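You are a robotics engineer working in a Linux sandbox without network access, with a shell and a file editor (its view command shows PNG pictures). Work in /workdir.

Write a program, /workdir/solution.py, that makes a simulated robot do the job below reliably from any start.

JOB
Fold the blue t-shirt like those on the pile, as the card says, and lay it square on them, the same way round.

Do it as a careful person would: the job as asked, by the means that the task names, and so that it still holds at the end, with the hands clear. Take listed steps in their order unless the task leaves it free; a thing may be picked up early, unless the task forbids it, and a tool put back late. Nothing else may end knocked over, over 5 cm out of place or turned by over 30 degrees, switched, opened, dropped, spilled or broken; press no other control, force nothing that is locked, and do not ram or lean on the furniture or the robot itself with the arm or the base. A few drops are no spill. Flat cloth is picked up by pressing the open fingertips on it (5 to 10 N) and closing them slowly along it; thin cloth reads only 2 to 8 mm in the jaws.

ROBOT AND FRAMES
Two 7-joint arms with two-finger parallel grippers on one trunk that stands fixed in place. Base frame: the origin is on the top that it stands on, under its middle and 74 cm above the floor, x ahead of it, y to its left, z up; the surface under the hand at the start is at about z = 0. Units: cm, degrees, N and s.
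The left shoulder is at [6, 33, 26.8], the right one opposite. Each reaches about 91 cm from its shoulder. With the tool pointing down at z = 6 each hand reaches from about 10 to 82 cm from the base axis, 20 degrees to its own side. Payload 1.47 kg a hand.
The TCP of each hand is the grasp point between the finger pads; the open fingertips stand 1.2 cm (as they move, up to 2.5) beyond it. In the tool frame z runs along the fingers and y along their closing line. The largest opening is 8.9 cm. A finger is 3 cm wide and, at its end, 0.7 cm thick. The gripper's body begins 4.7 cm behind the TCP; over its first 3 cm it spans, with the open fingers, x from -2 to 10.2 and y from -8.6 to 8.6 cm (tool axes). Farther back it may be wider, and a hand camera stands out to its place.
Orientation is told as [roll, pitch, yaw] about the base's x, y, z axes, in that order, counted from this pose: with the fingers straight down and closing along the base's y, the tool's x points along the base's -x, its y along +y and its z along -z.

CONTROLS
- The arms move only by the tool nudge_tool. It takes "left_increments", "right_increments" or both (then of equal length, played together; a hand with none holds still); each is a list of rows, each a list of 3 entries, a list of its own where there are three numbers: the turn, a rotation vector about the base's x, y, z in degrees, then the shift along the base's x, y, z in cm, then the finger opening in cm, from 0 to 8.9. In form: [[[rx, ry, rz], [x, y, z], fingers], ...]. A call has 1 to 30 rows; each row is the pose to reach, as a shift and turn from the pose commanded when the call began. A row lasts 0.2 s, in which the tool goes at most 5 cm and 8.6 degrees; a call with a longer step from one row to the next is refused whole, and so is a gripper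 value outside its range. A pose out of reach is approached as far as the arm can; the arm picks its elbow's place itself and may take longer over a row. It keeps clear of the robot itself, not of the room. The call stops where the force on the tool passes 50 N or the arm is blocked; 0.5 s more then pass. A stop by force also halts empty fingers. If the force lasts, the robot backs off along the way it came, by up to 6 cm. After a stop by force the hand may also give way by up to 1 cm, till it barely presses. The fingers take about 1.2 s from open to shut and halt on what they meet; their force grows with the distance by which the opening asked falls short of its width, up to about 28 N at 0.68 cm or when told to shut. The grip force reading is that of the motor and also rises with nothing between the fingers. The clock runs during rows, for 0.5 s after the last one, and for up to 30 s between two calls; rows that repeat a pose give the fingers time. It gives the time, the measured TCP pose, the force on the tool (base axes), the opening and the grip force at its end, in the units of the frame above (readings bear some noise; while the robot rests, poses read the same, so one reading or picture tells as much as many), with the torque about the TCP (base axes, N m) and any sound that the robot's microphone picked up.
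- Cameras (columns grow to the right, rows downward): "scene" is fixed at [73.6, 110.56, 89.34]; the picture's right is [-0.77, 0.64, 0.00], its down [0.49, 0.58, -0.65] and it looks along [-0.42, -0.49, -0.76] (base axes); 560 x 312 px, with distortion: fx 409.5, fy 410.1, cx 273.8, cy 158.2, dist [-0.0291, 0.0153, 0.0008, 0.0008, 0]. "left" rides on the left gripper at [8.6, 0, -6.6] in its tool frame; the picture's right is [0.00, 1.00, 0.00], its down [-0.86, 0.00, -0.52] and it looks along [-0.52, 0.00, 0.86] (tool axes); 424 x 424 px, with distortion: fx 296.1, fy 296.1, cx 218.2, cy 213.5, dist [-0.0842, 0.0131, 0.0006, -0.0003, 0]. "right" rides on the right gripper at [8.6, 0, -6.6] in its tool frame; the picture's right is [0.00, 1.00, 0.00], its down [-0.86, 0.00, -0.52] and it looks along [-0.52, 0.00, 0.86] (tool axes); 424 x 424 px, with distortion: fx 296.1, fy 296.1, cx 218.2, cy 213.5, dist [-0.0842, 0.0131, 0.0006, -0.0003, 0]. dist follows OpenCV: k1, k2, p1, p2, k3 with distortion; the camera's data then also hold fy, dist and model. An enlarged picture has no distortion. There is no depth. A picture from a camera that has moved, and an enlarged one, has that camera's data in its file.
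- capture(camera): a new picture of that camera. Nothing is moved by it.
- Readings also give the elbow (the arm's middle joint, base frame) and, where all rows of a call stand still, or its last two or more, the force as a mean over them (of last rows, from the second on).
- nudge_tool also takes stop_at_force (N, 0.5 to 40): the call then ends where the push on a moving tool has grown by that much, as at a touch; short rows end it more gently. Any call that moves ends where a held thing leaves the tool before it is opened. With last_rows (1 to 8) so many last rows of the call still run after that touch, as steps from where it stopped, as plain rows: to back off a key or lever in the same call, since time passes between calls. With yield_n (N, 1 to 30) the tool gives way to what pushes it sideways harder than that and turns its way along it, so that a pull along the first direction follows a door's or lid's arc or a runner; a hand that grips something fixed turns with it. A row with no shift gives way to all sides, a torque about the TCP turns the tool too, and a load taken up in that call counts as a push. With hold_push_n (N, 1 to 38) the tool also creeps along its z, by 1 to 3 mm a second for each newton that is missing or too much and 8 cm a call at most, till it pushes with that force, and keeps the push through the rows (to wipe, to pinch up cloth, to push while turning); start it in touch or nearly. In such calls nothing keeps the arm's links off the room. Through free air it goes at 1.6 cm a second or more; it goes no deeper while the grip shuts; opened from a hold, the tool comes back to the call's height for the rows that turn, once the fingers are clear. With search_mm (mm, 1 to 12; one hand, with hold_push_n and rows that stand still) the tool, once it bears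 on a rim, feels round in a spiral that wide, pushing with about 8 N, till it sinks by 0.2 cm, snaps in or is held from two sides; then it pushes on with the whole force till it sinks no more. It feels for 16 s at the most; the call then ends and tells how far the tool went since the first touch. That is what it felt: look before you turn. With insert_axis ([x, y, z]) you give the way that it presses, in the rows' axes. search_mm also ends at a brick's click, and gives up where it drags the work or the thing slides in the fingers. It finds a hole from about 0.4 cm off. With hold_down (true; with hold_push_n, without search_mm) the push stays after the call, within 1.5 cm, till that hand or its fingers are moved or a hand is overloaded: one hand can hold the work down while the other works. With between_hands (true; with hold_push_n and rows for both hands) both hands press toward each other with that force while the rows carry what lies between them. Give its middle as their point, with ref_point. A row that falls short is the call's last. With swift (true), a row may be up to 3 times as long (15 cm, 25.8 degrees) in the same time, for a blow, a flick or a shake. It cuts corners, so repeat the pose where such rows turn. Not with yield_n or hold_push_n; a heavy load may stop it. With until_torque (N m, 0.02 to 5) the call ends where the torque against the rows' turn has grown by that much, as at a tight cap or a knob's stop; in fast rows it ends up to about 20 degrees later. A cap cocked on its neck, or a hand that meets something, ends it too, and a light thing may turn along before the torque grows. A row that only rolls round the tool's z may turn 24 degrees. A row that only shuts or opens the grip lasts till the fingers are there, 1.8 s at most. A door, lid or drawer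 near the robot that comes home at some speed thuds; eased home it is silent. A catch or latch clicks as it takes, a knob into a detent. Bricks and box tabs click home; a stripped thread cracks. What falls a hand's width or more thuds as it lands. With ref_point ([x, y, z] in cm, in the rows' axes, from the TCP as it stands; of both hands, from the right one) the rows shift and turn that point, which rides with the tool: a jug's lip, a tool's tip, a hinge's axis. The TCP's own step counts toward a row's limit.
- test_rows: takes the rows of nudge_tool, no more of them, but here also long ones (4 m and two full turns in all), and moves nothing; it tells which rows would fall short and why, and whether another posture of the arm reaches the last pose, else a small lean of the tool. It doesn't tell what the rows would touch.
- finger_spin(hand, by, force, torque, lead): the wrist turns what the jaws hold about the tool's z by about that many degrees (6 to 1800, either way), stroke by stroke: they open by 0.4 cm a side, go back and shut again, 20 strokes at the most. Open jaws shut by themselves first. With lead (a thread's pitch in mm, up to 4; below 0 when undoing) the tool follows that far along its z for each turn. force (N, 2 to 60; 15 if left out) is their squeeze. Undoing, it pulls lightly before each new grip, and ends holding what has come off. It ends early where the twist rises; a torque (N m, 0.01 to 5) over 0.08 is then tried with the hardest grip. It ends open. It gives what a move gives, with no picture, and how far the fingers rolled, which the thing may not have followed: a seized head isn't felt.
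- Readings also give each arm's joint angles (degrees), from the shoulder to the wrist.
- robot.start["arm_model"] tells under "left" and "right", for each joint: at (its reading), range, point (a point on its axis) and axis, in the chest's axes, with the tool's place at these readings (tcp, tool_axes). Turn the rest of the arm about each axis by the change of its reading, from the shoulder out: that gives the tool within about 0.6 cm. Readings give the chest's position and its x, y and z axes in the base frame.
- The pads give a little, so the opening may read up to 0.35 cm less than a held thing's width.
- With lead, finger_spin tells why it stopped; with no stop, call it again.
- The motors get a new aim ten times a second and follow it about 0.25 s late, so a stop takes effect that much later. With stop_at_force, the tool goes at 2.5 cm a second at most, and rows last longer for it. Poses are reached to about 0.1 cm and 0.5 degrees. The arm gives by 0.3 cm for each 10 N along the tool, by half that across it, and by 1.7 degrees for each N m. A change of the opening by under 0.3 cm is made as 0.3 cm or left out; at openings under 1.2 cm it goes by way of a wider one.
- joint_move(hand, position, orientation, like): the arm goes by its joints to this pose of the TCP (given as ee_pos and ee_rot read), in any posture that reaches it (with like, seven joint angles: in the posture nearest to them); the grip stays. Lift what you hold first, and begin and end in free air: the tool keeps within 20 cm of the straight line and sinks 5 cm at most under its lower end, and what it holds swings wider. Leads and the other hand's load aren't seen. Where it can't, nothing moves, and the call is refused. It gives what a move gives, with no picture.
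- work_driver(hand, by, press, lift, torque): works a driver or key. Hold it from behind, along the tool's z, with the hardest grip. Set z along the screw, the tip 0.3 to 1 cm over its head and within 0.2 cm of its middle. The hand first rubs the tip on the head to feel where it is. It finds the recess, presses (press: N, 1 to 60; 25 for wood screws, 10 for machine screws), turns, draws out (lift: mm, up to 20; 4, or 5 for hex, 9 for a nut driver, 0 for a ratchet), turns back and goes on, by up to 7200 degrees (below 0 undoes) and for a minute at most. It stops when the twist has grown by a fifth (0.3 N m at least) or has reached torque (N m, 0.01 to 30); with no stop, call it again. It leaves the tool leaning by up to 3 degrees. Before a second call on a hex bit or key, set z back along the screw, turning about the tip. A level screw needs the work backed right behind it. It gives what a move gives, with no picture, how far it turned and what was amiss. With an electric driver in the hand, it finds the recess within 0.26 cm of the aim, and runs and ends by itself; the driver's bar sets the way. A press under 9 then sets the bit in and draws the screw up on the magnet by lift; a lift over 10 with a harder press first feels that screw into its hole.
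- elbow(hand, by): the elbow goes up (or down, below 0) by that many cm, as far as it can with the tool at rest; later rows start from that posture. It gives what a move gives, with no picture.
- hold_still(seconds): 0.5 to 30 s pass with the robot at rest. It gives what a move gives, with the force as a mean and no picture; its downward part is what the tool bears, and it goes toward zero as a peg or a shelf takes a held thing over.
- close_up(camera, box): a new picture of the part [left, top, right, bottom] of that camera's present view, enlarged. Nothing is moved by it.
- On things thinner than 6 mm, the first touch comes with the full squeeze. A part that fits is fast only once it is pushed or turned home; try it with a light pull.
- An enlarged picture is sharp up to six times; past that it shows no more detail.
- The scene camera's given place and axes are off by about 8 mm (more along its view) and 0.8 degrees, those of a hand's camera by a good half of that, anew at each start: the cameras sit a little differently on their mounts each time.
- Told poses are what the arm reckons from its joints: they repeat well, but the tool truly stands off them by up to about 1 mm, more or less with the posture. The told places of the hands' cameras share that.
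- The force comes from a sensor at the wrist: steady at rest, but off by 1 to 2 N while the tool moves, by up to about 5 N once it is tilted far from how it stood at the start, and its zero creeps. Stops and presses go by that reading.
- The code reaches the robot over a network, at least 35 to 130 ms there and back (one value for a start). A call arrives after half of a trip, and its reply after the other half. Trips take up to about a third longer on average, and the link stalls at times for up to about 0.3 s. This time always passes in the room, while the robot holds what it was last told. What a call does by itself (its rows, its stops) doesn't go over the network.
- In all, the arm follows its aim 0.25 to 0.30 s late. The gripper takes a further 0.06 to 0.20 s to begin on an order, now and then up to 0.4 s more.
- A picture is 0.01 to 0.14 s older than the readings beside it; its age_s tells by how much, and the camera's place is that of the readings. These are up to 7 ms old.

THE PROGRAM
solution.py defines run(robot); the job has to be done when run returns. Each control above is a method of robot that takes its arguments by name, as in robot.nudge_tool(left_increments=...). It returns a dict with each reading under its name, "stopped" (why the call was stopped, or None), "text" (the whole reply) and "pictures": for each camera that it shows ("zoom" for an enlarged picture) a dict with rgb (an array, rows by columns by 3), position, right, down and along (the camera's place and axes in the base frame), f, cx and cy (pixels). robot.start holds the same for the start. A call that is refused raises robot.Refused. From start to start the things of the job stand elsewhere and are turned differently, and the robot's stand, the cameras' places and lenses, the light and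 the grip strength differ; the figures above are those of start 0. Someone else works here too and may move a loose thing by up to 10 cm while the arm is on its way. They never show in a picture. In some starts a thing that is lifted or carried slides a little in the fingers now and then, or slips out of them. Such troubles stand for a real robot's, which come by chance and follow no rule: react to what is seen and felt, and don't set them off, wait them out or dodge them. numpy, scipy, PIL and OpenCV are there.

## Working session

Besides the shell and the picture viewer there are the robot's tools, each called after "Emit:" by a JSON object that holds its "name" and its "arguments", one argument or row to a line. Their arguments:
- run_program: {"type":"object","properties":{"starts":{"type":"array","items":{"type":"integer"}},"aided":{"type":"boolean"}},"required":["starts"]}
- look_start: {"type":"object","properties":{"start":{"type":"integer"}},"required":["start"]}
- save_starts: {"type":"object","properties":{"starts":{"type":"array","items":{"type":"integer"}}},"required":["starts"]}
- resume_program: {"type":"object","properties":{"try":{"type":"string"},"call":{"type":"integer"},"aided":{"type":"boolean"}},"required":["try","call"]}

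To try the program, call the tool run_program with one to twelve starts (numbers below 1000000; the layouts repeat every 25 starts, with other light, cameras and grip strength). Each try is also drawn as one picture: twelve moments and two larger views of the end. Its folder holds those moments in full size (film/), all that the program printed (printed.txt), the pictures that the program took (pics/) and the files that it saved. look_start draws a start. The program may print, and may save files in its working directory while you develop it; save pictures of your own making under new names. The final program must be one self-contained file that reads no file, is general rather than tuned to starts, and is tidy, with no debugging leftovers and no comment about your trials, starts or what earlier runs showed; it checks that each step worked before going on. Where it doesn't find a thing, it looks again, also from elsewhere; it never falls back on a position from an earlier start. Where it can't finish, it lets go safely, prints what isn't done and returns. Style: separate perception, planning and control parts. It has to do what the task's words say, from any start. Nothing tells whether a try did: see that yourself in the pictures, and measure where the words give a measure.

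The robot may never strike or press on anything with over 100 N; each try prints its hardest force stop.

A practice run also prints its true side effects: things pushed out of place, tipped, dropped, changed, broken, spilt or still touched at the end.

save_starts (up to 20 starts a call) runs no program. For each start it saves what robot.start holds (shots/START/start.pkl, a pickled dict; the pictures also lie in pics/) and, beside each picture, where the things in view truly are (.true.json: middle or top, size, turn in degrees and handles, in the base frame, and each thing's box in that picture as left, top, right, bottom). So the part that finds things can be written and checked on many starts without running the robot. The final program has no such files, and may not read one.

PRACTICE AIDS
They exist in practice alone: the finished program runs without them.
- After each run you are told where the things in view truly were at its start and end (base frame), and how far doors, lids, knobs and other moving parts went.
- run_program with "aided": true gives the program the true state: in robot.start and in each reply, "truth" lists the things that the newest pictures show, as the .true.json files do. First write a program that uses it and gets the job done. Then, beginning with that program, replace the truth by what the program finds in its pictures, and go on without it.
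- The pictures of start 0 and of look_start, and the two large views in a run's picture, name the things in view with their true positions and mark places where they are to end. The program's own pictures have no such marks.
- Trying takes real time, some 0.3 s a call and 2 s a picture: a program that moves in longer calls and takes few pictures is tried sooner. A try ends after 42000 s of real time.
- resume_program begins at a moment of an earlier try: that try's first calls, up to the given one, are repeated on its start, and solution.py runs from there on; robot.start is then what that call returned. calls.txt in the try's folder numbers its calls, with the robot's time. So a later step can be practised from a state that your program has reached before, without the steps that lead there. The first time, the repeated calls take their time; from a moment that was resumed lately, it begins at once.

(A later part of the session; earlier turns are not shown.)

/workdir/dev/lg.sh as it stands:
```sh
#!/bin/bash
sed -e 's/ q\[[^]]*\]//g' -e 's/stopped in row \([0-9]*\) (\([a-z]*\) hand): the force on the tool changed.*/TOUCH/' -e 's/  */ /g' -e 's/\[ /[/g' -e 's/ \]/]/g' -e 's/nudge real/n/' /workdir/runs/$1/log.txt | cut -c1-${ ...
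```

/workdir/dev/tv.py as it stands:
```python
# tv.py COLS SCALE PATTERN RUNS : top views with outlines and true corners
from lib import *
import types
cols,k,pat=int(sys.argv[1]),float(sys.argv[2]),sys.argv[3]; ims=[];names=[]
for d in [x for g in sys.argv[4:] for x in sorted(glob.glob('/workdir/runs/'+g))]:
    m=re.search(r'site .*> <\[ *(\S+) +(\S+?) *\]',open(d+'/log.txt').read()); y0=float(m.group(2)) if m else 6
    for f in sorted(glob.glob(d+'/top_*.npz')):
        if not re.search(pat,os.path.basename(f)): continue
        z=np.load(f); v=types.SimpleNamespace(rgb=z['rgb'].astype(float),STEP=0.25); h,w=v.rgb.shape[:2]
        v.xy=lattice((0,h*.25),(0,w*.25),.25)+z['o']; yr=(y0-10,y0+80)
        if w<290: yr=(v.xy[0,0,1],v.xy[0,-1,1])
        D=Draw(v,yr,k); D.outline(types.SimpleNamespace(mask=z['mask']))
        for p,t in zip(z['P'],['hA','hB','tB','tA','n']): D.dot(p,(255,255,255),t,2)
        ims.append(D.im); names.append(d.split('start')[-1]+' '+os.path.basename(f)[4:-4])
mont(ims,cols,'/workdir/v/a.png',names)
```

```bash
cd /workdir; python dev/tv.py 4 1.6 'check|finish' '034_*'; ls runs/034_start81 | head -80
```

```text
calls.txt
ck_000_survey.pkl
ck_008_attempt.pkl
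ck_008_fold_and_stack.pkl
ck_008_slide_pile.pkl
ck_020_open_out.pkl
ck_025_take_end.pkl
ck_029_take_by_side.pkl
ck_029_take_tail.pkl
ck_038_spread.pkl
ck_040_drape.pkl
ck_051_spread.pkl
ck_053_drape.pkl
ck_061_spread.pkl
ck_063_lay_out.pkl
ck_069_turn_over.pkl
ck_074_spread.pkl
ck_076_lay_out.pkl
ck_082_fold_outer_side.pkl
ck_088_fold_outer_sleeve.pkl
ck_100_fold_across.pkl
ck_109_finish_parcel.pkl
ck_111_put_down.pkl
ck_111_start_over.pkl
ck_113_attempt.pkl
ck_113_slide_pile.pkl
ck_118_open_out.pkl
ck_122_take_end.pkl
ck_134_take_by_side.pkl
ck_134_take_tail.pkl
ck_142_spread.pkl
ck_144_drape.pkl
ck_150_take_end.pkl
ck_154_take_tail.pkl
ck_162_spread.pkl
ck_164_drape.pkl
ck_172_spread.pkl
ck_174_tip_out.pkl
ck_175_spread.pkl
ck_177_drape.pkl
ck_183_take_end.pkl
ck_187_take_tail.pkl
ck_195_spread.pkl
ck_197_drape.pkl
ck_208_spread.pkl
ck_210_drape.pkl
ck_220_spread.pkl
ck_222_drape.pkl
ck_229_spread.pkl
ck_231_lay_out.pkl
ck_237_turn_over.pkl
ck_242_spread.pkl
ck_244_lay_out.pkl
ck_250_turn_over.pkl
ck_255_spread.pkl
ck_257_lay_out.pkl
ck_263_turn_over.pkl
ck_268_spread.pkl
ck_270_lay_out.pkl
ck_276_turn_over.pkl
ck_281_spread.pkl
ck_283_lay_out.pkl
ck_289_slide_pile.pkl
ck_289_tidy_up.pkl
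film
film.png
log.txt
pics
printed.txt
solution.py
top_022_open_out.npz
top_025_open_out.npz
top_035_take_tail.npz
top_045_drape.npz
top_058_drape.npz
top_069_lay_out.npz
top_082_lay_out.npz
top_091_fold_outer_sleeve.npz
top_100_fold_outer_sleeve.npz
top_111_finish_parcel.npz
```

View /workdir/v/a.png

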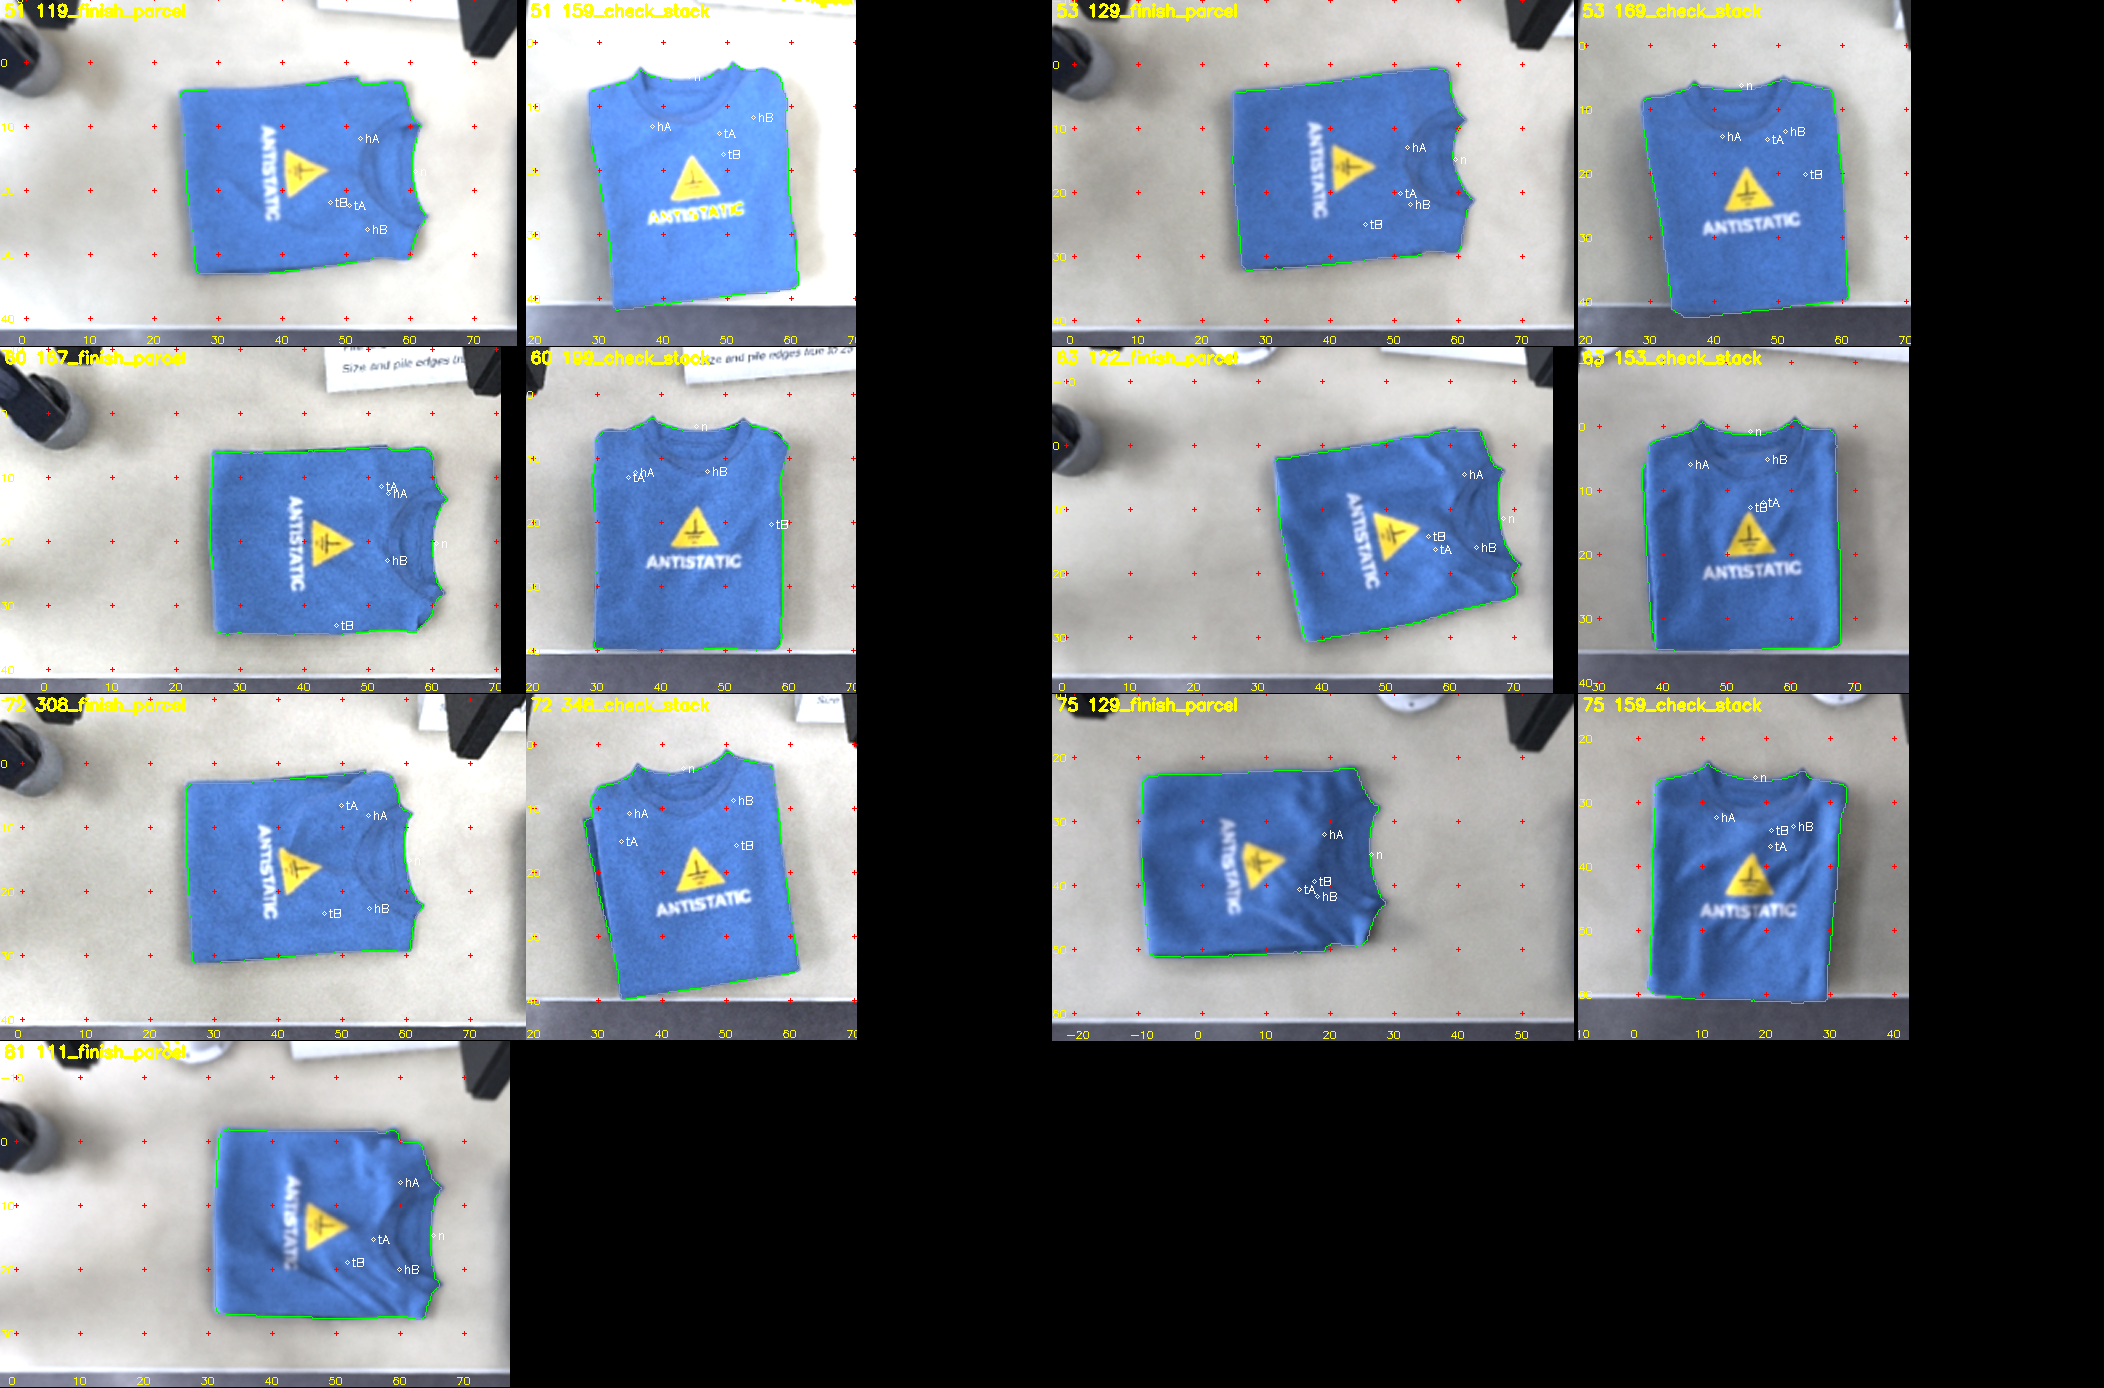

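```bash
cd /workdir; python dev/tv.py 5 0.9 'lay' '034_start81' '034_start65' '034_start73' '034_start72' '034_start75'; dev/lg.sh 034_start81 220 | tail -32; cat runs/034_start81/printed.txt
```

```text
#284 n 86 t=805.3 | l [3.6 72.5 3.8] F[0.6 -1.1 -0.3] o0.32 | r [3.7 13. 3.8] F[0.4 0.3 -0.3] o0.36 
#285 n 16 t=806.5 | l [-2.3 72.5 2.] F[0.4 -1. -0.1] o0.32 | r [-2.3 13.1 2.] F[0.6 0.4 0.2] o0.36 
#286 n 20 t=808.1 | l [-3.9 72.5 14.] F[0.1 -0.8 -0.3] o2.52 | r [-3.7 13.1 14.1] F[0.3 0. 0.3] o2.44 
#287 n 7 t=813.1 | l [15.5 47.6 56.] F[-0.4 -0.8 -0.2] o8.88 | r [58.6 -15. 35.] F[0.3 0.3 0.] o8.88 
#288 joint real 1 t=814.3 | r [58.7 -15. 34.9] F[0.5 0.4 0.1] o8.88 
#289 pic left TRUTH [-1.3 75. 0.8] [25. 71.9 0.2] [38.8 25.1 -8.] [14.3 22.9 0.8] [10.7 8.7 0.2] C [-2.4 9.5] [37.1 18.2] [33.9 71.1] [-2.4 75.4] open 0.7 top 3.7 
 = find_collar (<[10.5 7.9] 3.2 > 0.5)
 = lay_out <[10.5 7.9] -0.4 >
 = turn_over <[10.5 7.9] -0.4 >
!! open_out Trouble('the shirt does not come to lie flat on its front')
!! attempt Trouble('the shirt does not come to lie flat on its front')
!! fold_and_stack Trouble('no attempt worked')
>> tidy_up ()
>> slide_pile (<[15.5 57.] 2.7 >)
#290 n 2 t=818.0 | l [18.3 92. 50.1] F[-0.3 -1.3 1.7] o8.88 | r [58.6 -15. 35.] F[0.4 -0.1 -0.5] o8.88 
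#291 joint real 1 t=820.2 | l [18.2 92.1 49.9] F[-0.5 -1.3 1.7] o8.88 
#292 pic left TRUTH [-1.3 75. 0.8] [25. 71.9 0.2] [38.8 25.1 -8.] [14.3 22.9 0.8] [10.7 8.7 0.2] C [-2.4 9.5] [37.1 18.2] [33.9 71.1] [-2.4 75.4] open 0.7 top 3.7 
#293 n 1 t=821.9 | l [18.4 74.1 57.9] F[-0.1 -0.6 0.4] o8.84 | r [58.7 -15. 35.] F[0.4 -0.1 -0.1] o8.88 
#294 pic left TRUTH [-1.3 75. 0.8] [25. 71.9 0.2] [38.8 25.1 -8.] [14.3 22.9 0.8] [10.7 8.7 0.2] C [-2.4 9.5] [37.1 18.2] [33.9 71.1] [-2.4 75.4] open 0.7 top 3.7 
 = find_pile <[18.2 92.2] -1.2 >
>> slide (left (<[18.2 92.2] -1.2 > <[15.5 57.] 2.7 >) (-0.5 -3))
#295 n 4 t=828.0 | l [17.6 89.2 6.4] F[0.3 -0.7 0.1] o8.88 
#296 n 2 t=830.4 | l [17.7 89.2 2.9] F[0.2 -1.1 0.4] o8.88 TOUCH
#297 n 54 t=835.0 | l [15.3 54.4 2.4] F[0.8 3.6 7.7] o8.92 
#298 n 30 t=837.0 | l [15.2 54. 13.4] F[0.4 -1. -0.2] o8.88 
#299 n 52 t=841.2 | l [15.6 57. 50.] F[0. -0.6 -0.1] o8.88 | r [58.6 -15. 35.1] F[0.2 -0.1 -0.2] o8.88 
#300 pic left TRUTH [-1.6 46.3 1.8] [22.9 43.5 0.3] [37.8 22.2 -10.1] [16.3 18.5 0.8] [13.6 4.3 0.2] C [-1.1 5.] [37.2 13.5] [31.8 44.1] [-3.9 46.2] open 0.45 top 6.6 
 = find_pile <[15.6 57.4] 2.6 >
#301 n 39 t=844.2 | l [2.8 69.6 46.] F[0.3 -0.6 0.1] o8.88 
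#302 n 16 t=845.7 | r [58.7 -15.1 34.9] F[0.1 0. -0.2] o8.88 
#303 pic scene TRUTH [-1.6 46.3 1.8] [22.9 43.5 0.3] [37.8 22.2 -10.1] [16.3 18.5 0.8] [13.6 4.3 0.2] C [-1.1 5.] [37.2 13.5] [31.8 44.1] [-3.9 46.2] open 0.45 top 6.6 
END Mon Jan 4 09:03:16 2027
Attempt 1 failed: the shirt is not folded neatly and to size.
Attempt 2 failed: the shirt does not come to lie flat on its front.
Not done: the shirt does not lie neatly folded on the pile (no attempt worked).
```

View /workdir/v/a.png

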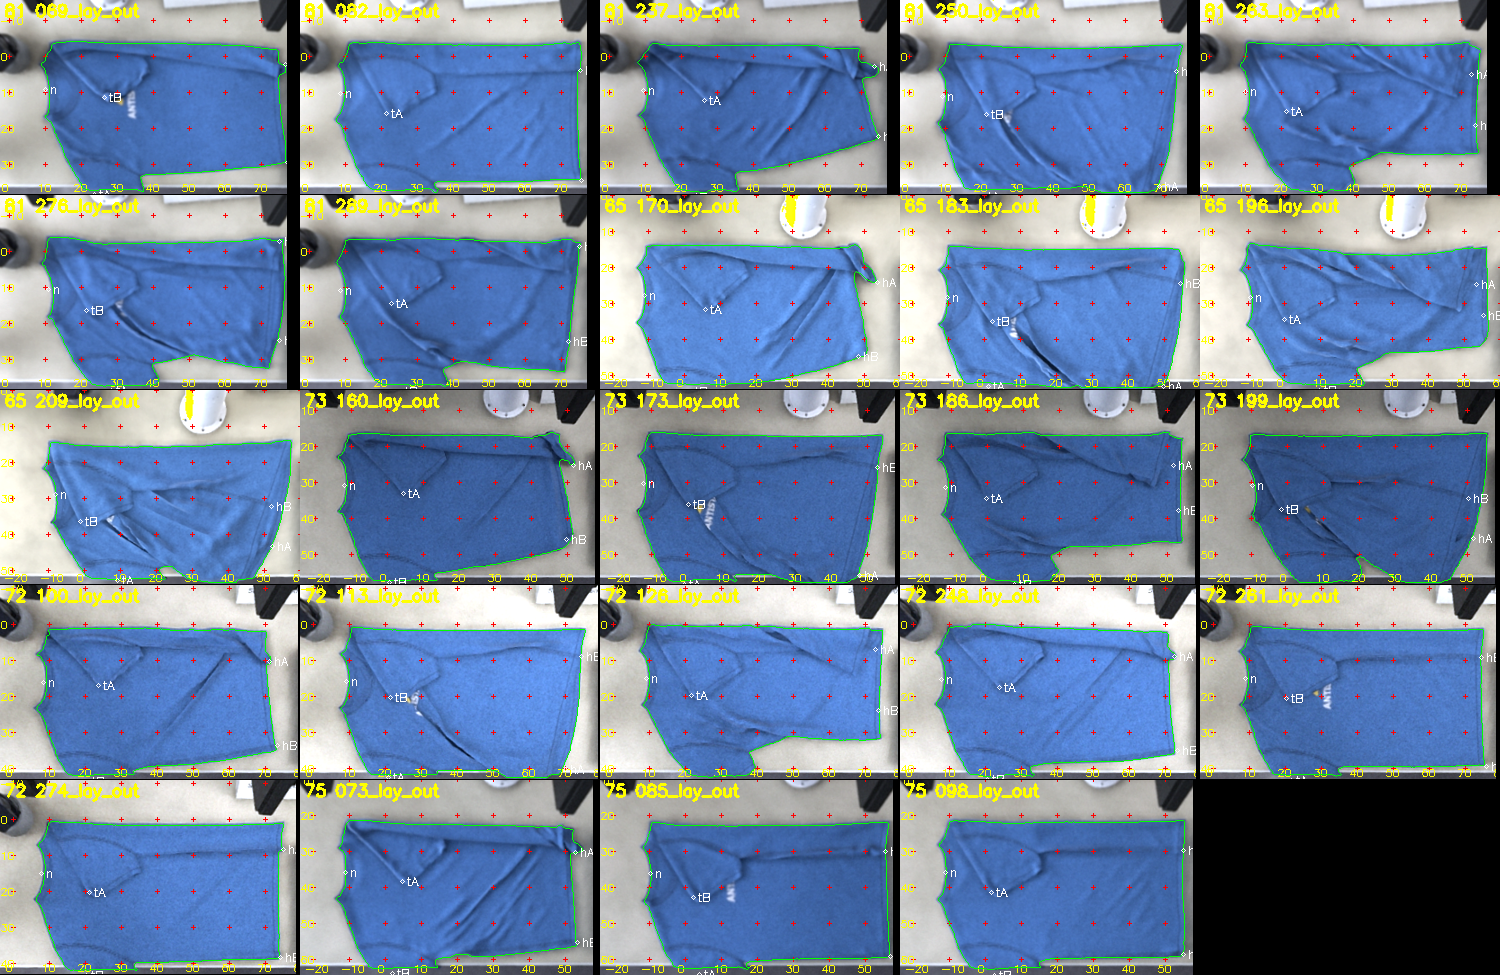

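```bash
cd /workdir; for r in 81 65 73 72 75 51 53 63 60; do echo "== $r"; dev/lg.sh 034_start$r 260 | awk '/>> turn_over/{f=1} /= spread/{if(f)print; f=0; } />> lay_out/{print} f&&/>> pinch/{print} f&&/o0\./{n++; if(n%3==1)print}' | sed -e 's/F\[[^]]*\]//g' | cut -c1-150; done | head -150
```

```text
== 81
>> lay_out (63 6.5)
>> pinch (l:Aim([21. 74.1 0.] y93) r:Aim([24.3 15.9 0.] y93))
#73 n 123 t=196.7 | l [21. 74.1 0.3]  o0.4 | r [24.3 16.1 0.2]  o0.44 
#76 n 26 t=203.6 | l [39.4 77.4 56.]  o0.32 | r [39.3 15.6 56.]  o0.44 TOUCH
 = spread 61.8
>> lay_out (60.8 0.0)
>> lay_out (60.2 6.5)
>> pinch (l:Aim([14.9 70.3 0.] y98) r:Aim([24.5 14.1 0.] y98))
#243 n 41 t=683.0 | l [39.3 75.1 55.9]  o0.28 | r [39.4 18. 55.9]  o0.32 
 = spread 63.0
>> lay_out (61.0 0.0)
>> pinch (l:Aim([28.3 69.5 0.] y87) r:Aim([27. 13.2 0.] y87))
#255 n 45 t=716.3 | l [24.3 69.4 43.8]  o0.36 | r [23. 13.1 43.8]  o0.44 
 = spread 61.8
>> lay_out (60.2 0.0)
>> pinch (l:Aim([18.2 72.2 0.] y95) r:Aim([24.8 15.5 0.] y95))
#267 n 100 t=753.0 | l [18.2 72.3 0.3]  o0.36 | r [24.7 15.6 0.3]  o0.4 
#270 n 22 t=760.5 | l [39.4 77.8 56.]  o0.32 | r [39.4 15.2 56.1]  o0.4 TOUCH
 = spread 62.6
>> lay_out (61.1 0.0)
>> pinch (l:Aim([23.6 72.5 0.] y90) r:Aim([25.5 17.1 0.] y90))
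#282 n 16 t=795.7 | l [39.5 74.2 56.]  o0.32 | r [39.5 18.8 56.1]  o0.36 
 = spread 61.6
>> lay_out (59.4 0.0)
== 65
>> lay_out (60.9 6.5)
>> pinch (l:Aim([36.1 47.5 0.] y95) r:Aim([43.1 -7.6 0.] y95))
#174 n 120 t=531.4 | l [36.3 47.6 0.4]  o0.45 | r [43.1 -7.6 0.3]  o0.38 
#177 n 21 t=539.1 | l [55. 56.8 56.]  o0.24 | r [54.9 -4.9 55.9]  o0.35 TOUCH
 = spread 61.7
>> lay_out (59.6 0.0)
>> pinch (l:Aim([43.5 50.6 0.] y89) r:Aim([44. -7.3 0.] y89))
#189 n 28 t=573.3 | l [55.1 54.8 56.]  o0.24 | r [55. -3.1 56.1]  o0.35 
 = spread 64.3
>> lay_out (61.9 0.0)
>> pinch (l:Aim([32.5 54.3 0.] y98) r:Aim([42.8 -3.9 0.] y98))
#201 n 31 t=608.4 | l [28.5 54.2 43.8]  o0.24 | r [38.6 -4. 43.7]  o0.45 
 = spread 65.8
>> lay_out (63.1 0.0)
== 73
>> lay_out (60.7 6.5)
>> pinch (l:Aim([38.6 48.6 0.] y94) r:Aim([45.5 -7.9 0.] y94))
#164 n 80 t=482.9 | l [38.9 48.6 0.2]  o0.32 | r [45.6 -7.9 0.3]  o0.43 
#167 n 28 t=491.4 | l [59.3 56.2 55.9]  o0.2 | r [59.4 -6.8 55.9]  o0.41 TOUCH
 = spread 63.1
>> lay_out (60.9 0.0)
>> pinch (l:Aim([47.9 47.6 0.] y87) r:Aim([46.9 -8.7 0.] y87))
#179 n 23 t=524.0 | l [59.4 53. 56.]  o0.35 | r [59.4 -3.4 56.]  o0.32 
 = spread 62.7
>> lay_out (60.3 0.0)
>> pinch (l:Aim([37.8 51.5 0.] y96) r:Aim([45.7 -6.1 0.] y96))
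#191 n 38 t=559.9 | l [33.7 51.4 43.8]  o0.23 | r [41.6 -6.2 43.9]  o0.2 
 = spread 64.5
>> lay_out (62.1 0.0)
== 72
>> lay_out (60.9 6.5)
>> pinch (l:Aim([26.6 69.8 0.] y93) r:Aim([31.7 12. 0.] y93))
#104 n 107 t=286.4 | l [26.7 70. 0.1]  o0.31 | r [31.7 12.1 0.3]  o0.47 
#107 n 24 t=294.2 | l [44.2 77.4 55.8]  o0.28 | r [44.2 13.6 56.]  o0.43 TOUCH
 = spread 63.7
>> lay_out (62.0 0.0)
>> pinch (l:Aim([32.8 69.8 0.] y87) r:Aim([31.8 12.8 0.] y87))
#119 n 47 t=326.1 | l [44.1 74. 56.3]  o0.28 | r [44.1 17.1 56.]  o0.37 
 = spread 61.9
>> lay_out (60.9 0.0)
>> pinch (l:Aim([23. 72.2 0.] y95) r:Aim([29.6 14.4 0.] y95))
#131 n 49 t=364.1 | l [18.9 72.1 43.8]  o0.25 | r [25.6 14.3 43.8]  o0.56 
#135 n 87 t=379.4 | l [20.2 35.4 49.1]  o0.25 
>> pinch (r:Aim([19.8 9.1 0.] y171))
#154 n 34 t=415.1 | r [19.7 10.2 0.7]  o0.28 
#157 n 48 t=427.8 | l [2.8 69.5 46.]  o8.87 | r [24.2 13. 48.]  o0.25 
>> pinch (l:Aim([14.8 37.2 0.] y37))
#164 n 43 t=451.9 | l [44.3 78.9 56.]  o0.25 | r [44.2 12.1 56.]  o0.25 TOUCH
 = spread 66.8
>> lay_out (61.5 6.5)
>> pinch (l:Aim([27.5 69.9 0.] y92) r:Aim([30.1 11.8 0.] y92))
#254 n 25 t=722.6 | l [44.3 74.5 56.]  o0.25 | r [44.2 16.4 56.]  o0.4 
 = spread 61.9
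>> lay_out (60.9 0.0)
>> pinch (l:Aim([30.6 72.8 0.] y90) r:Aim([30.3 13.2 0.] y90))
#266 n 70 t=756.6 | l [26.5 72.7 43.6]  o0.43 | r [26.2 13. 43.8]  o0.43 
 = spread 61.8
>> lay_out (60.8 0.0)
== 75
>> lay_out (63 6.5)
>> pinch (l:Aim([47.6 50.6 0.] y92) r:Aim([51.1 -8.1 0.] y92))
#77 n 124 t=202.8 | l [47.7 50.6 0.2]  o0.4 | r [51.1 -8.1 0.3]  o0.44 
#80 n 30 t=211.5 | l [65.2 57.6 56.]  o0.4 | r [65.2 -6.6 56.]  o0.4 TOUCH
 = spread 64.1
>> lay_out (62.8 0.0)
>> pinch (l:Aim([50.4 54.5 0.] y91) r:Aim([51.6 -6.2 0.] y91))
#91 n 30 t=238.7 | l [65.3 55.9 55.9]  o0.4 | r [65.2 -4.9 56.]  o0.32 
 = spread 63.1
>> lay_out (62.1 0.0)
== 51
>> lay_out (58.4 6.5)
>> pinch (l:Aim([24. 71.9 0.] y96) r:Aim([31. 13.8 0.] y96))
#80 n 115 t=222.4 | l [24.1 71.9 0.3]  o0.52 | r [31. 13.9 0.2]  o0.4 
#83 n 26 t=231.7 | l [45.4 76.6 56.]  o0.48 | r [45.3 13.4 55.9]  o0.32 TOUCH
 = spread 63.2
>> lay_out (62.2 0.0)
== 53
>> lay_out (62.1 6.5)
>> pinch (l:Aim([27.4 72.5 0.] y94) r:Aim([32.4 13.8 0.] y94))
#90 n 112 t=254.0 | l [27.5 72.5 0.3]  o0.43 | r [32.3 13.9 0.3]  o0.48 
#93 n 27 t=261.5 | l [45. 76.9 56.]  o0.41 | r [45. 14.2 56.]  o0.48 TOUCH
 = spread 62.7
>> lay_out (61.7 0.0)
== 63
>> lay_out (61.6 6.5)
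>> pinch (l:Aim([21.8 73.4 0.] y95) r:Aim([27.5 15.7 0.] y95))
#84 n 123 t=228.5 | l [22. 73.5 0.3]  o0.41 | r [27.5 15.8 0.2]  o0.44 
#87 n 25 t=236.1 | l [39.8 77.4 56.]  o0.37 | r [39.7 16. 56.1]  o0.41 TOUCH
 = spread 61.4
>> lay_out (60.4 0.0)
== 60
>> lay_out (61.5 6.5)
>> pinch (l:Aim([34.5 67. 0.] y90) r:Aim([35.3 9.4 0.] y90))
#128 n 44 t=355.5 | l [34.7 67. 0.3]  o0.4 | r [35.4 9.5 0.2]  o0.36 
#131 n 29 t=362.6 | l [44.8 72.5 56.]  o0.4 | r [44.7 10.5 56.]  o0.36 TOUCH
 = spread 62.0
>> lay_out (61.0 0.0)
```

```bash
cd /workdir; python dev/tv.py 3 1.8 '237_lay|250_lay|170_lay|183_lay|100_lay|113_lay|073_lay|248_lay|160_lay' '034_start81' '034_start65' '034_start72' '034_start75' '034_start73'
```

```text
(no output)
```

View /workdir/v/a.png

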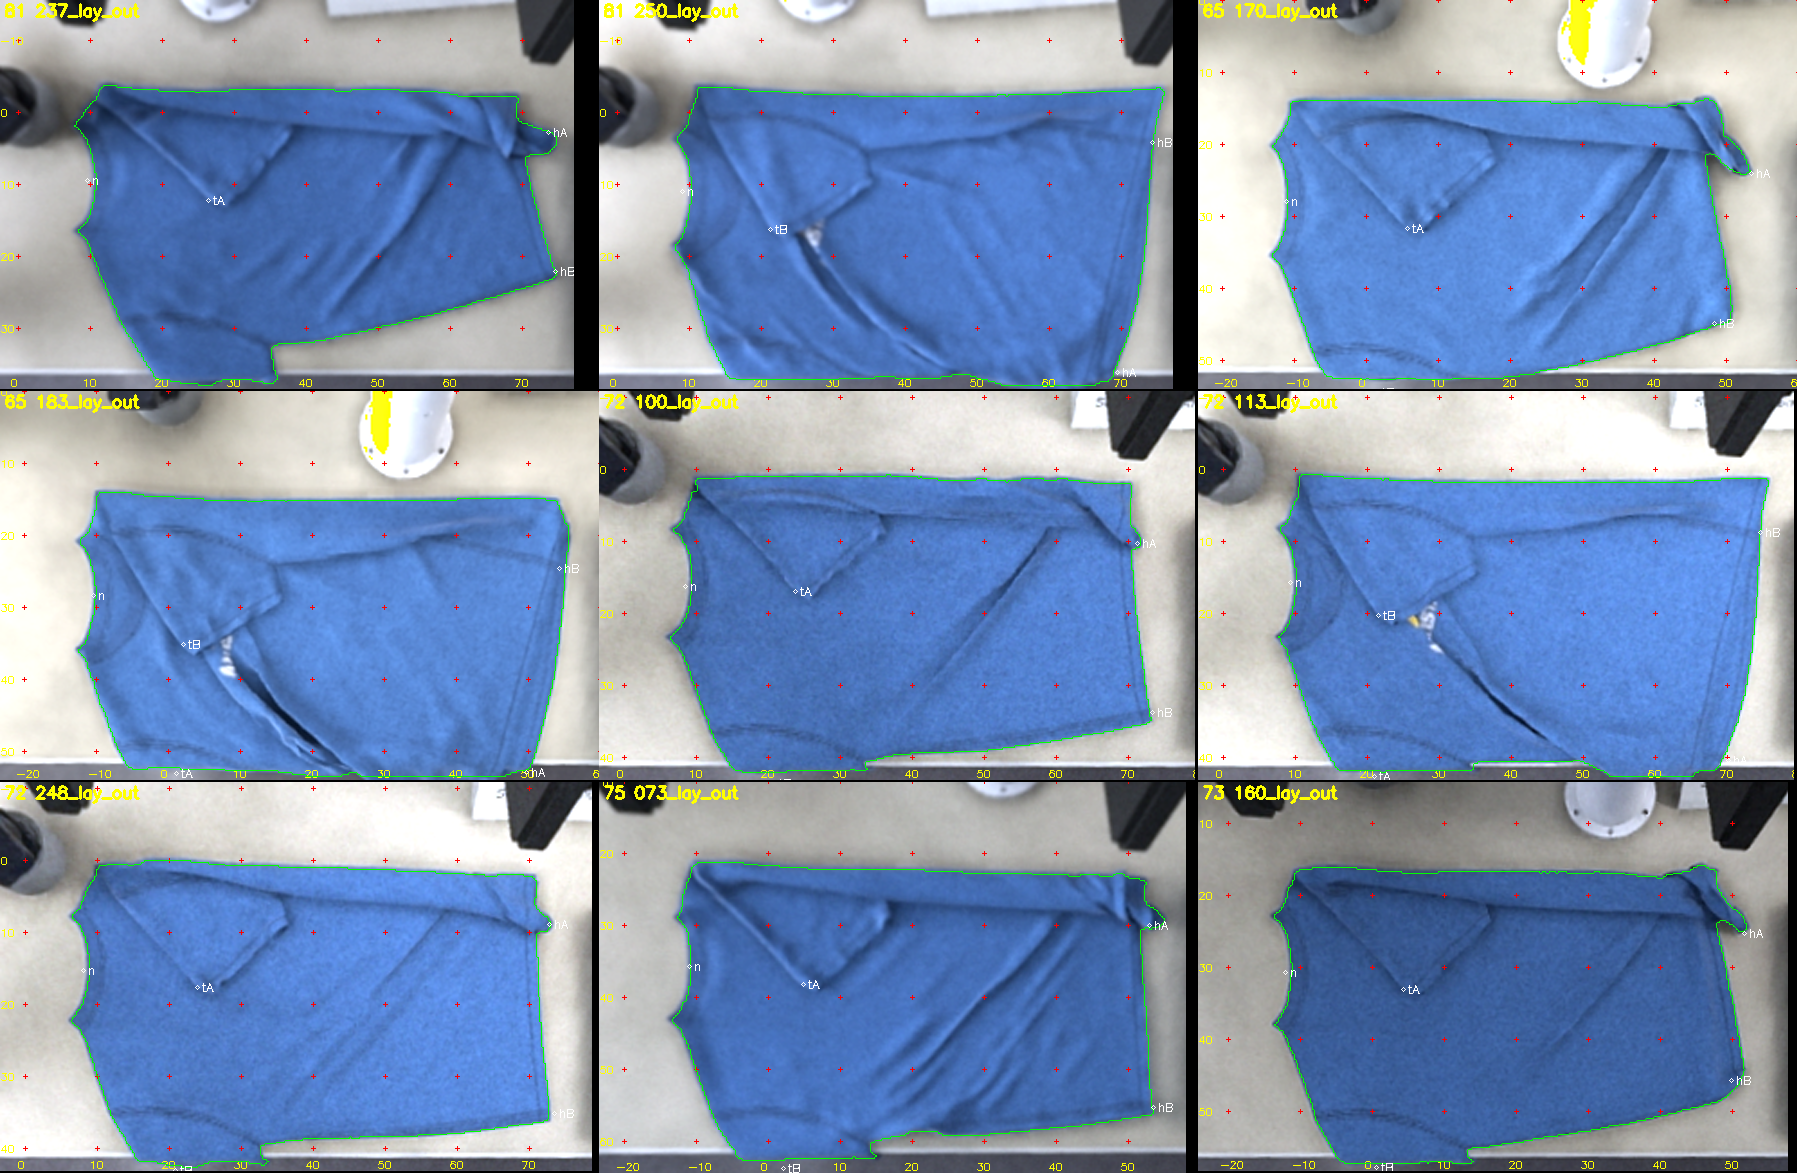

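```bash
cd /workdir; python dev/tv.py 6 0.85 'drape|tail|170_lay|160_lay|100_lay|073_lay|248_lay' '034_start65' '034_start73' '034_start75' '034_start72'; for r in 65 73 75 72; do echo == $r; dev/lg.sh 034_start$r 200 | grep -E '>> pinch|= spread|find_hem|find_shoulder|>> lay_out|tip_out|!!|take_tail' | cut -c1-110 | awk '/lay_out/{n++} n<1' | tr '\n' ';' | sed -e 's/Aim//g' -e 's/>> //g' -e 's/ 0\.\]/]/g'; echo; done
```

```text
== 65
pinch (r:([29.3 13.3] y13));pinch (r:([33.7 6.] y15));take_tail ();pinch (l:([27.3 7.1] y18)); = spread 58.0;pinch (r:([38.2 27.] y126));take_tail ();pinch (l:([30. 15.5] y41)); = spread 72.5;pinch (r:([24.9 17.3] y77)); = spread 50.7;tip_out (50.7); = spread 49.8; = tip_out 49.8;pinch (r:([24.9 -16.9] y76));take_tail ();pinch (l:([38.2 19.8] y-9)); = spread 68.2;pinch (r:([31.1 9.6] y76)); = spread 63.2;pinch (l:([30.4 39.6] y98) r:([19.8 -9.] y12)); = spread 67.6;pinch (r:([35.9 13.9] y58)); = spread 66.2; = find_hem (<[37. -1.6] -50.1 108> <[37. 44.4] 43.9 105>);pinch (l:([35.6 43.1] y0) r:([18.9 -9.3] y-36)); = spread 71.9; = find_shoulder <[31.2 2.8] 53.1 >;pinch (r:([35.7 18.2] y143)); = spread 61.9;
== 73
pinch (r:([23. 17.5] y104));pinch (r:([35.3 -5.] y24));take_tail ();pinch (l:([37.7 23.4] y-12)); = spread 66.6;pinch (r:([29.2 -0.5] y61)); = spread 61.7;pinch (r:([29.8 3.9] y78)); = spread 49.3;tip_out (49.3); = spread 49.6; = tip_out 49.6;pinch (r:([27.9 -15.9] y66));take_tail ();pinch (l:([37.2 21.3] y-40)); = spread 63.2;pinch (r:([30.6 -1.] y69)); = spread 59.2;tip_out (59.2); = spread 58.5; = tip_out 58.5;pinch (r:([32.5 34.2] y100));take_tail ();pinch (l:([27.8 23.] y20)); = spread 69.1; = find_hem (<[48.9 3.] -42.6 102> <[49.1 49.8] 50.7 105>);pinch (l:([47.9 48.3] y0) r:([23.5 -7.4] y20)); = spread 76.0; = find_shoulder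 <[34.7 5.7] 49.1 >;pinch (r:([40.3 20.7] y139)); = spread 61.7;
== 75
pinch (l:([35.7 48.9] y1));pinch (r:([37.2 6.3] y114));pinch (r:([42.7 -3.3] y52));take_tail ();pinch (l:([40.7 18.2] y-14)); = spread 76.5; = find_shoulder <[42.3 5.6] 53.6 >;pinch (r:([46.7 21.] y144)); = spread 64.1;
== 72
pinch (r:([14.1 37.6] y85));pinch (r:([19.5 20.7] y53));take_tail ();pinch (l:([33.5 40.8] y-50)); = spread 72.3;pinch (r:([24. 33.] y50)); = spread 66.9; = find_hem (<[28.5 24.2] -35.2 119> <[24.2 69.2] 55.6 115>);pinch (l:([23.1 67.7] y0) r:([10.5 11.2] y157)); = spread 74.0; = find_shoulder <[17.8 24.3] 47.6 >;pinch (r:([23.8 39.1] y138)); = spread 61.9;
```

View /workdir/v/a.png

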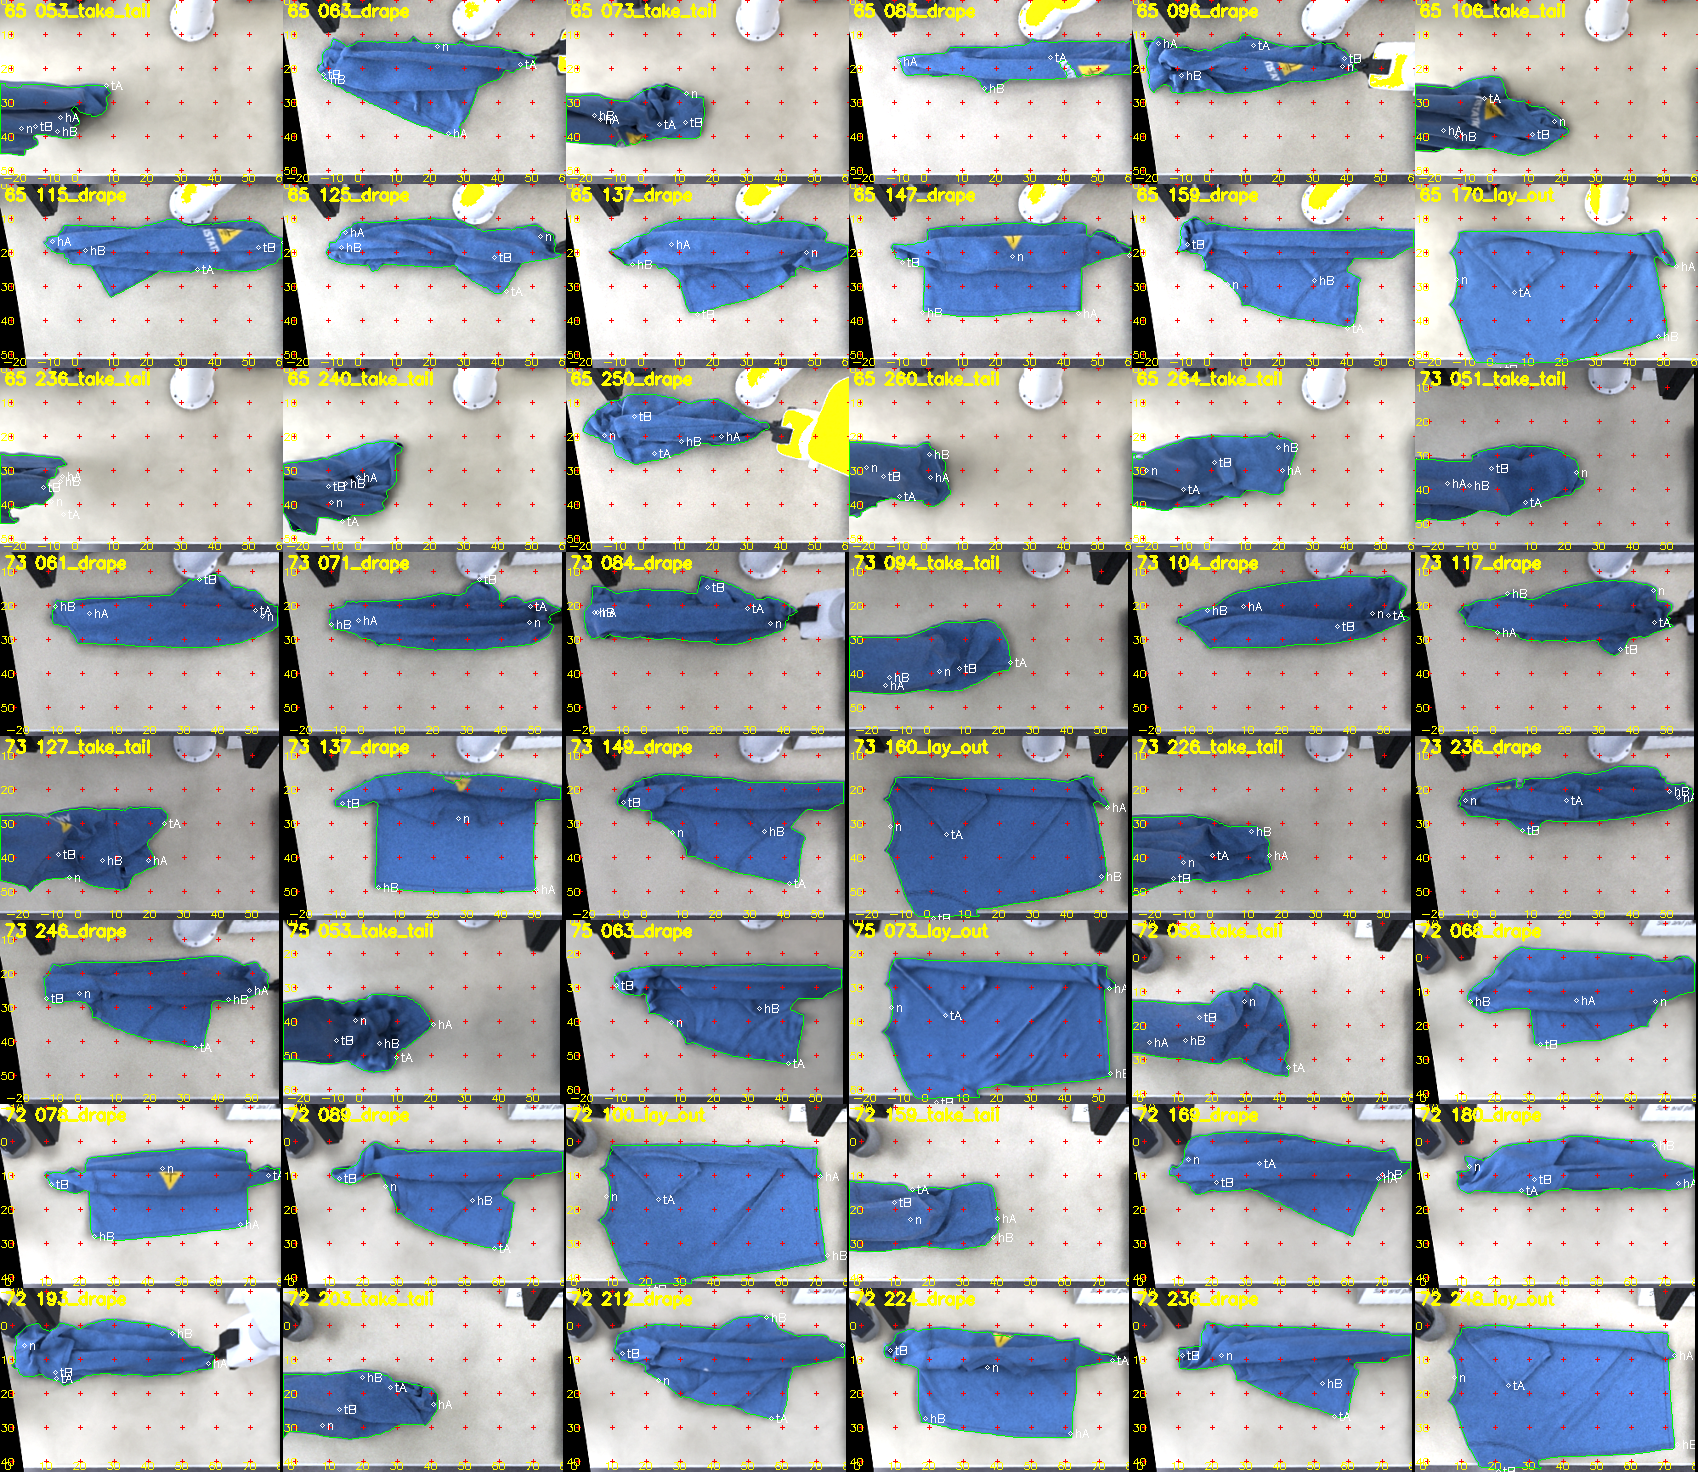

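```bash
cd /workdir; python dev/tv.py 7 0.75 'drape|tail' '034_start86' '034_start58' '034_start60' '034_start81'; for r in 86 58 60 81; do echo == $r; dev/lg.sh 034_start$r 200 | grep -E '= spread|find_hem|find_shoulder|>> lay_out|>> tip_out|!! attempt|>> take_tail' | cut -c1-22 | tr '\n' ';' | sed -e 's/Aim//g' -e 's/>> //g' -e 's/ = spread//g'; echo; done
```

```text
== 86
take_tail (); 58.4;take_tail (); 63.5; 56.5;tip_out (56.5); 57.3;take_tail (); 52.6; = find_hem (<[35.7 -1; 47.3;take_tail (); 50.4;take_tail (); 72.2; 70.3; = find_hem (<[36.9 2.;!! attempt Trouble('th;take_tail (); 47.3;take_tail (); 59.4;take_tail ();!! attempt TimeUp('tim;
== 58
take_tail (); 75.5; 69.8; = find_hem (<[28.9 21; 75.8; = find_shoulder <[17.;!! attempt Trouble('th;take_tail (); 76.0; 66.9; 76.0; 57.5;tip_out (57.5); 57.6;take_tail (); 60.8; 57.6;tip_out (57.6); 61.2; 61.1; 61.1;!! attempt Trouble('th;
== 60
take_tail ();!! attempt Trouble('st;take_tail (); 66.9; 69.3; 69.7; = find_hem (<[28.7 18; 77.1; = find_shoulder <[19.; 62.5;lay_out (61.5 6.5); 62.0;lay_out (61.0 0.0);
== 81
take_tail (); 64.8; = find_hem (<[31.4 20; 77.6; = find_shoulder <[13.; 64.3;lay_out (63 6.5); 61.8;lay_out (60.8 0.0);!! attempt Trouble('th;take_tail (); 56.4;take_tail (); 67.7; 42.2;tip_out (42.2); 42.0;take_tail (); 76.2; 66.5; = find_hem (<[22.7 21; 74.4; = find_shoulder <[7.6; 61.2;lay_out (60.2 6.5); 63.0;lay_out (61.0 0.0); 61.8;lay_out (60.2 0.0); 62.6;lay_out (61.1 0.0); 61.6;lay_out (59.4 0.0);!! attempt Trouble('th;
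```

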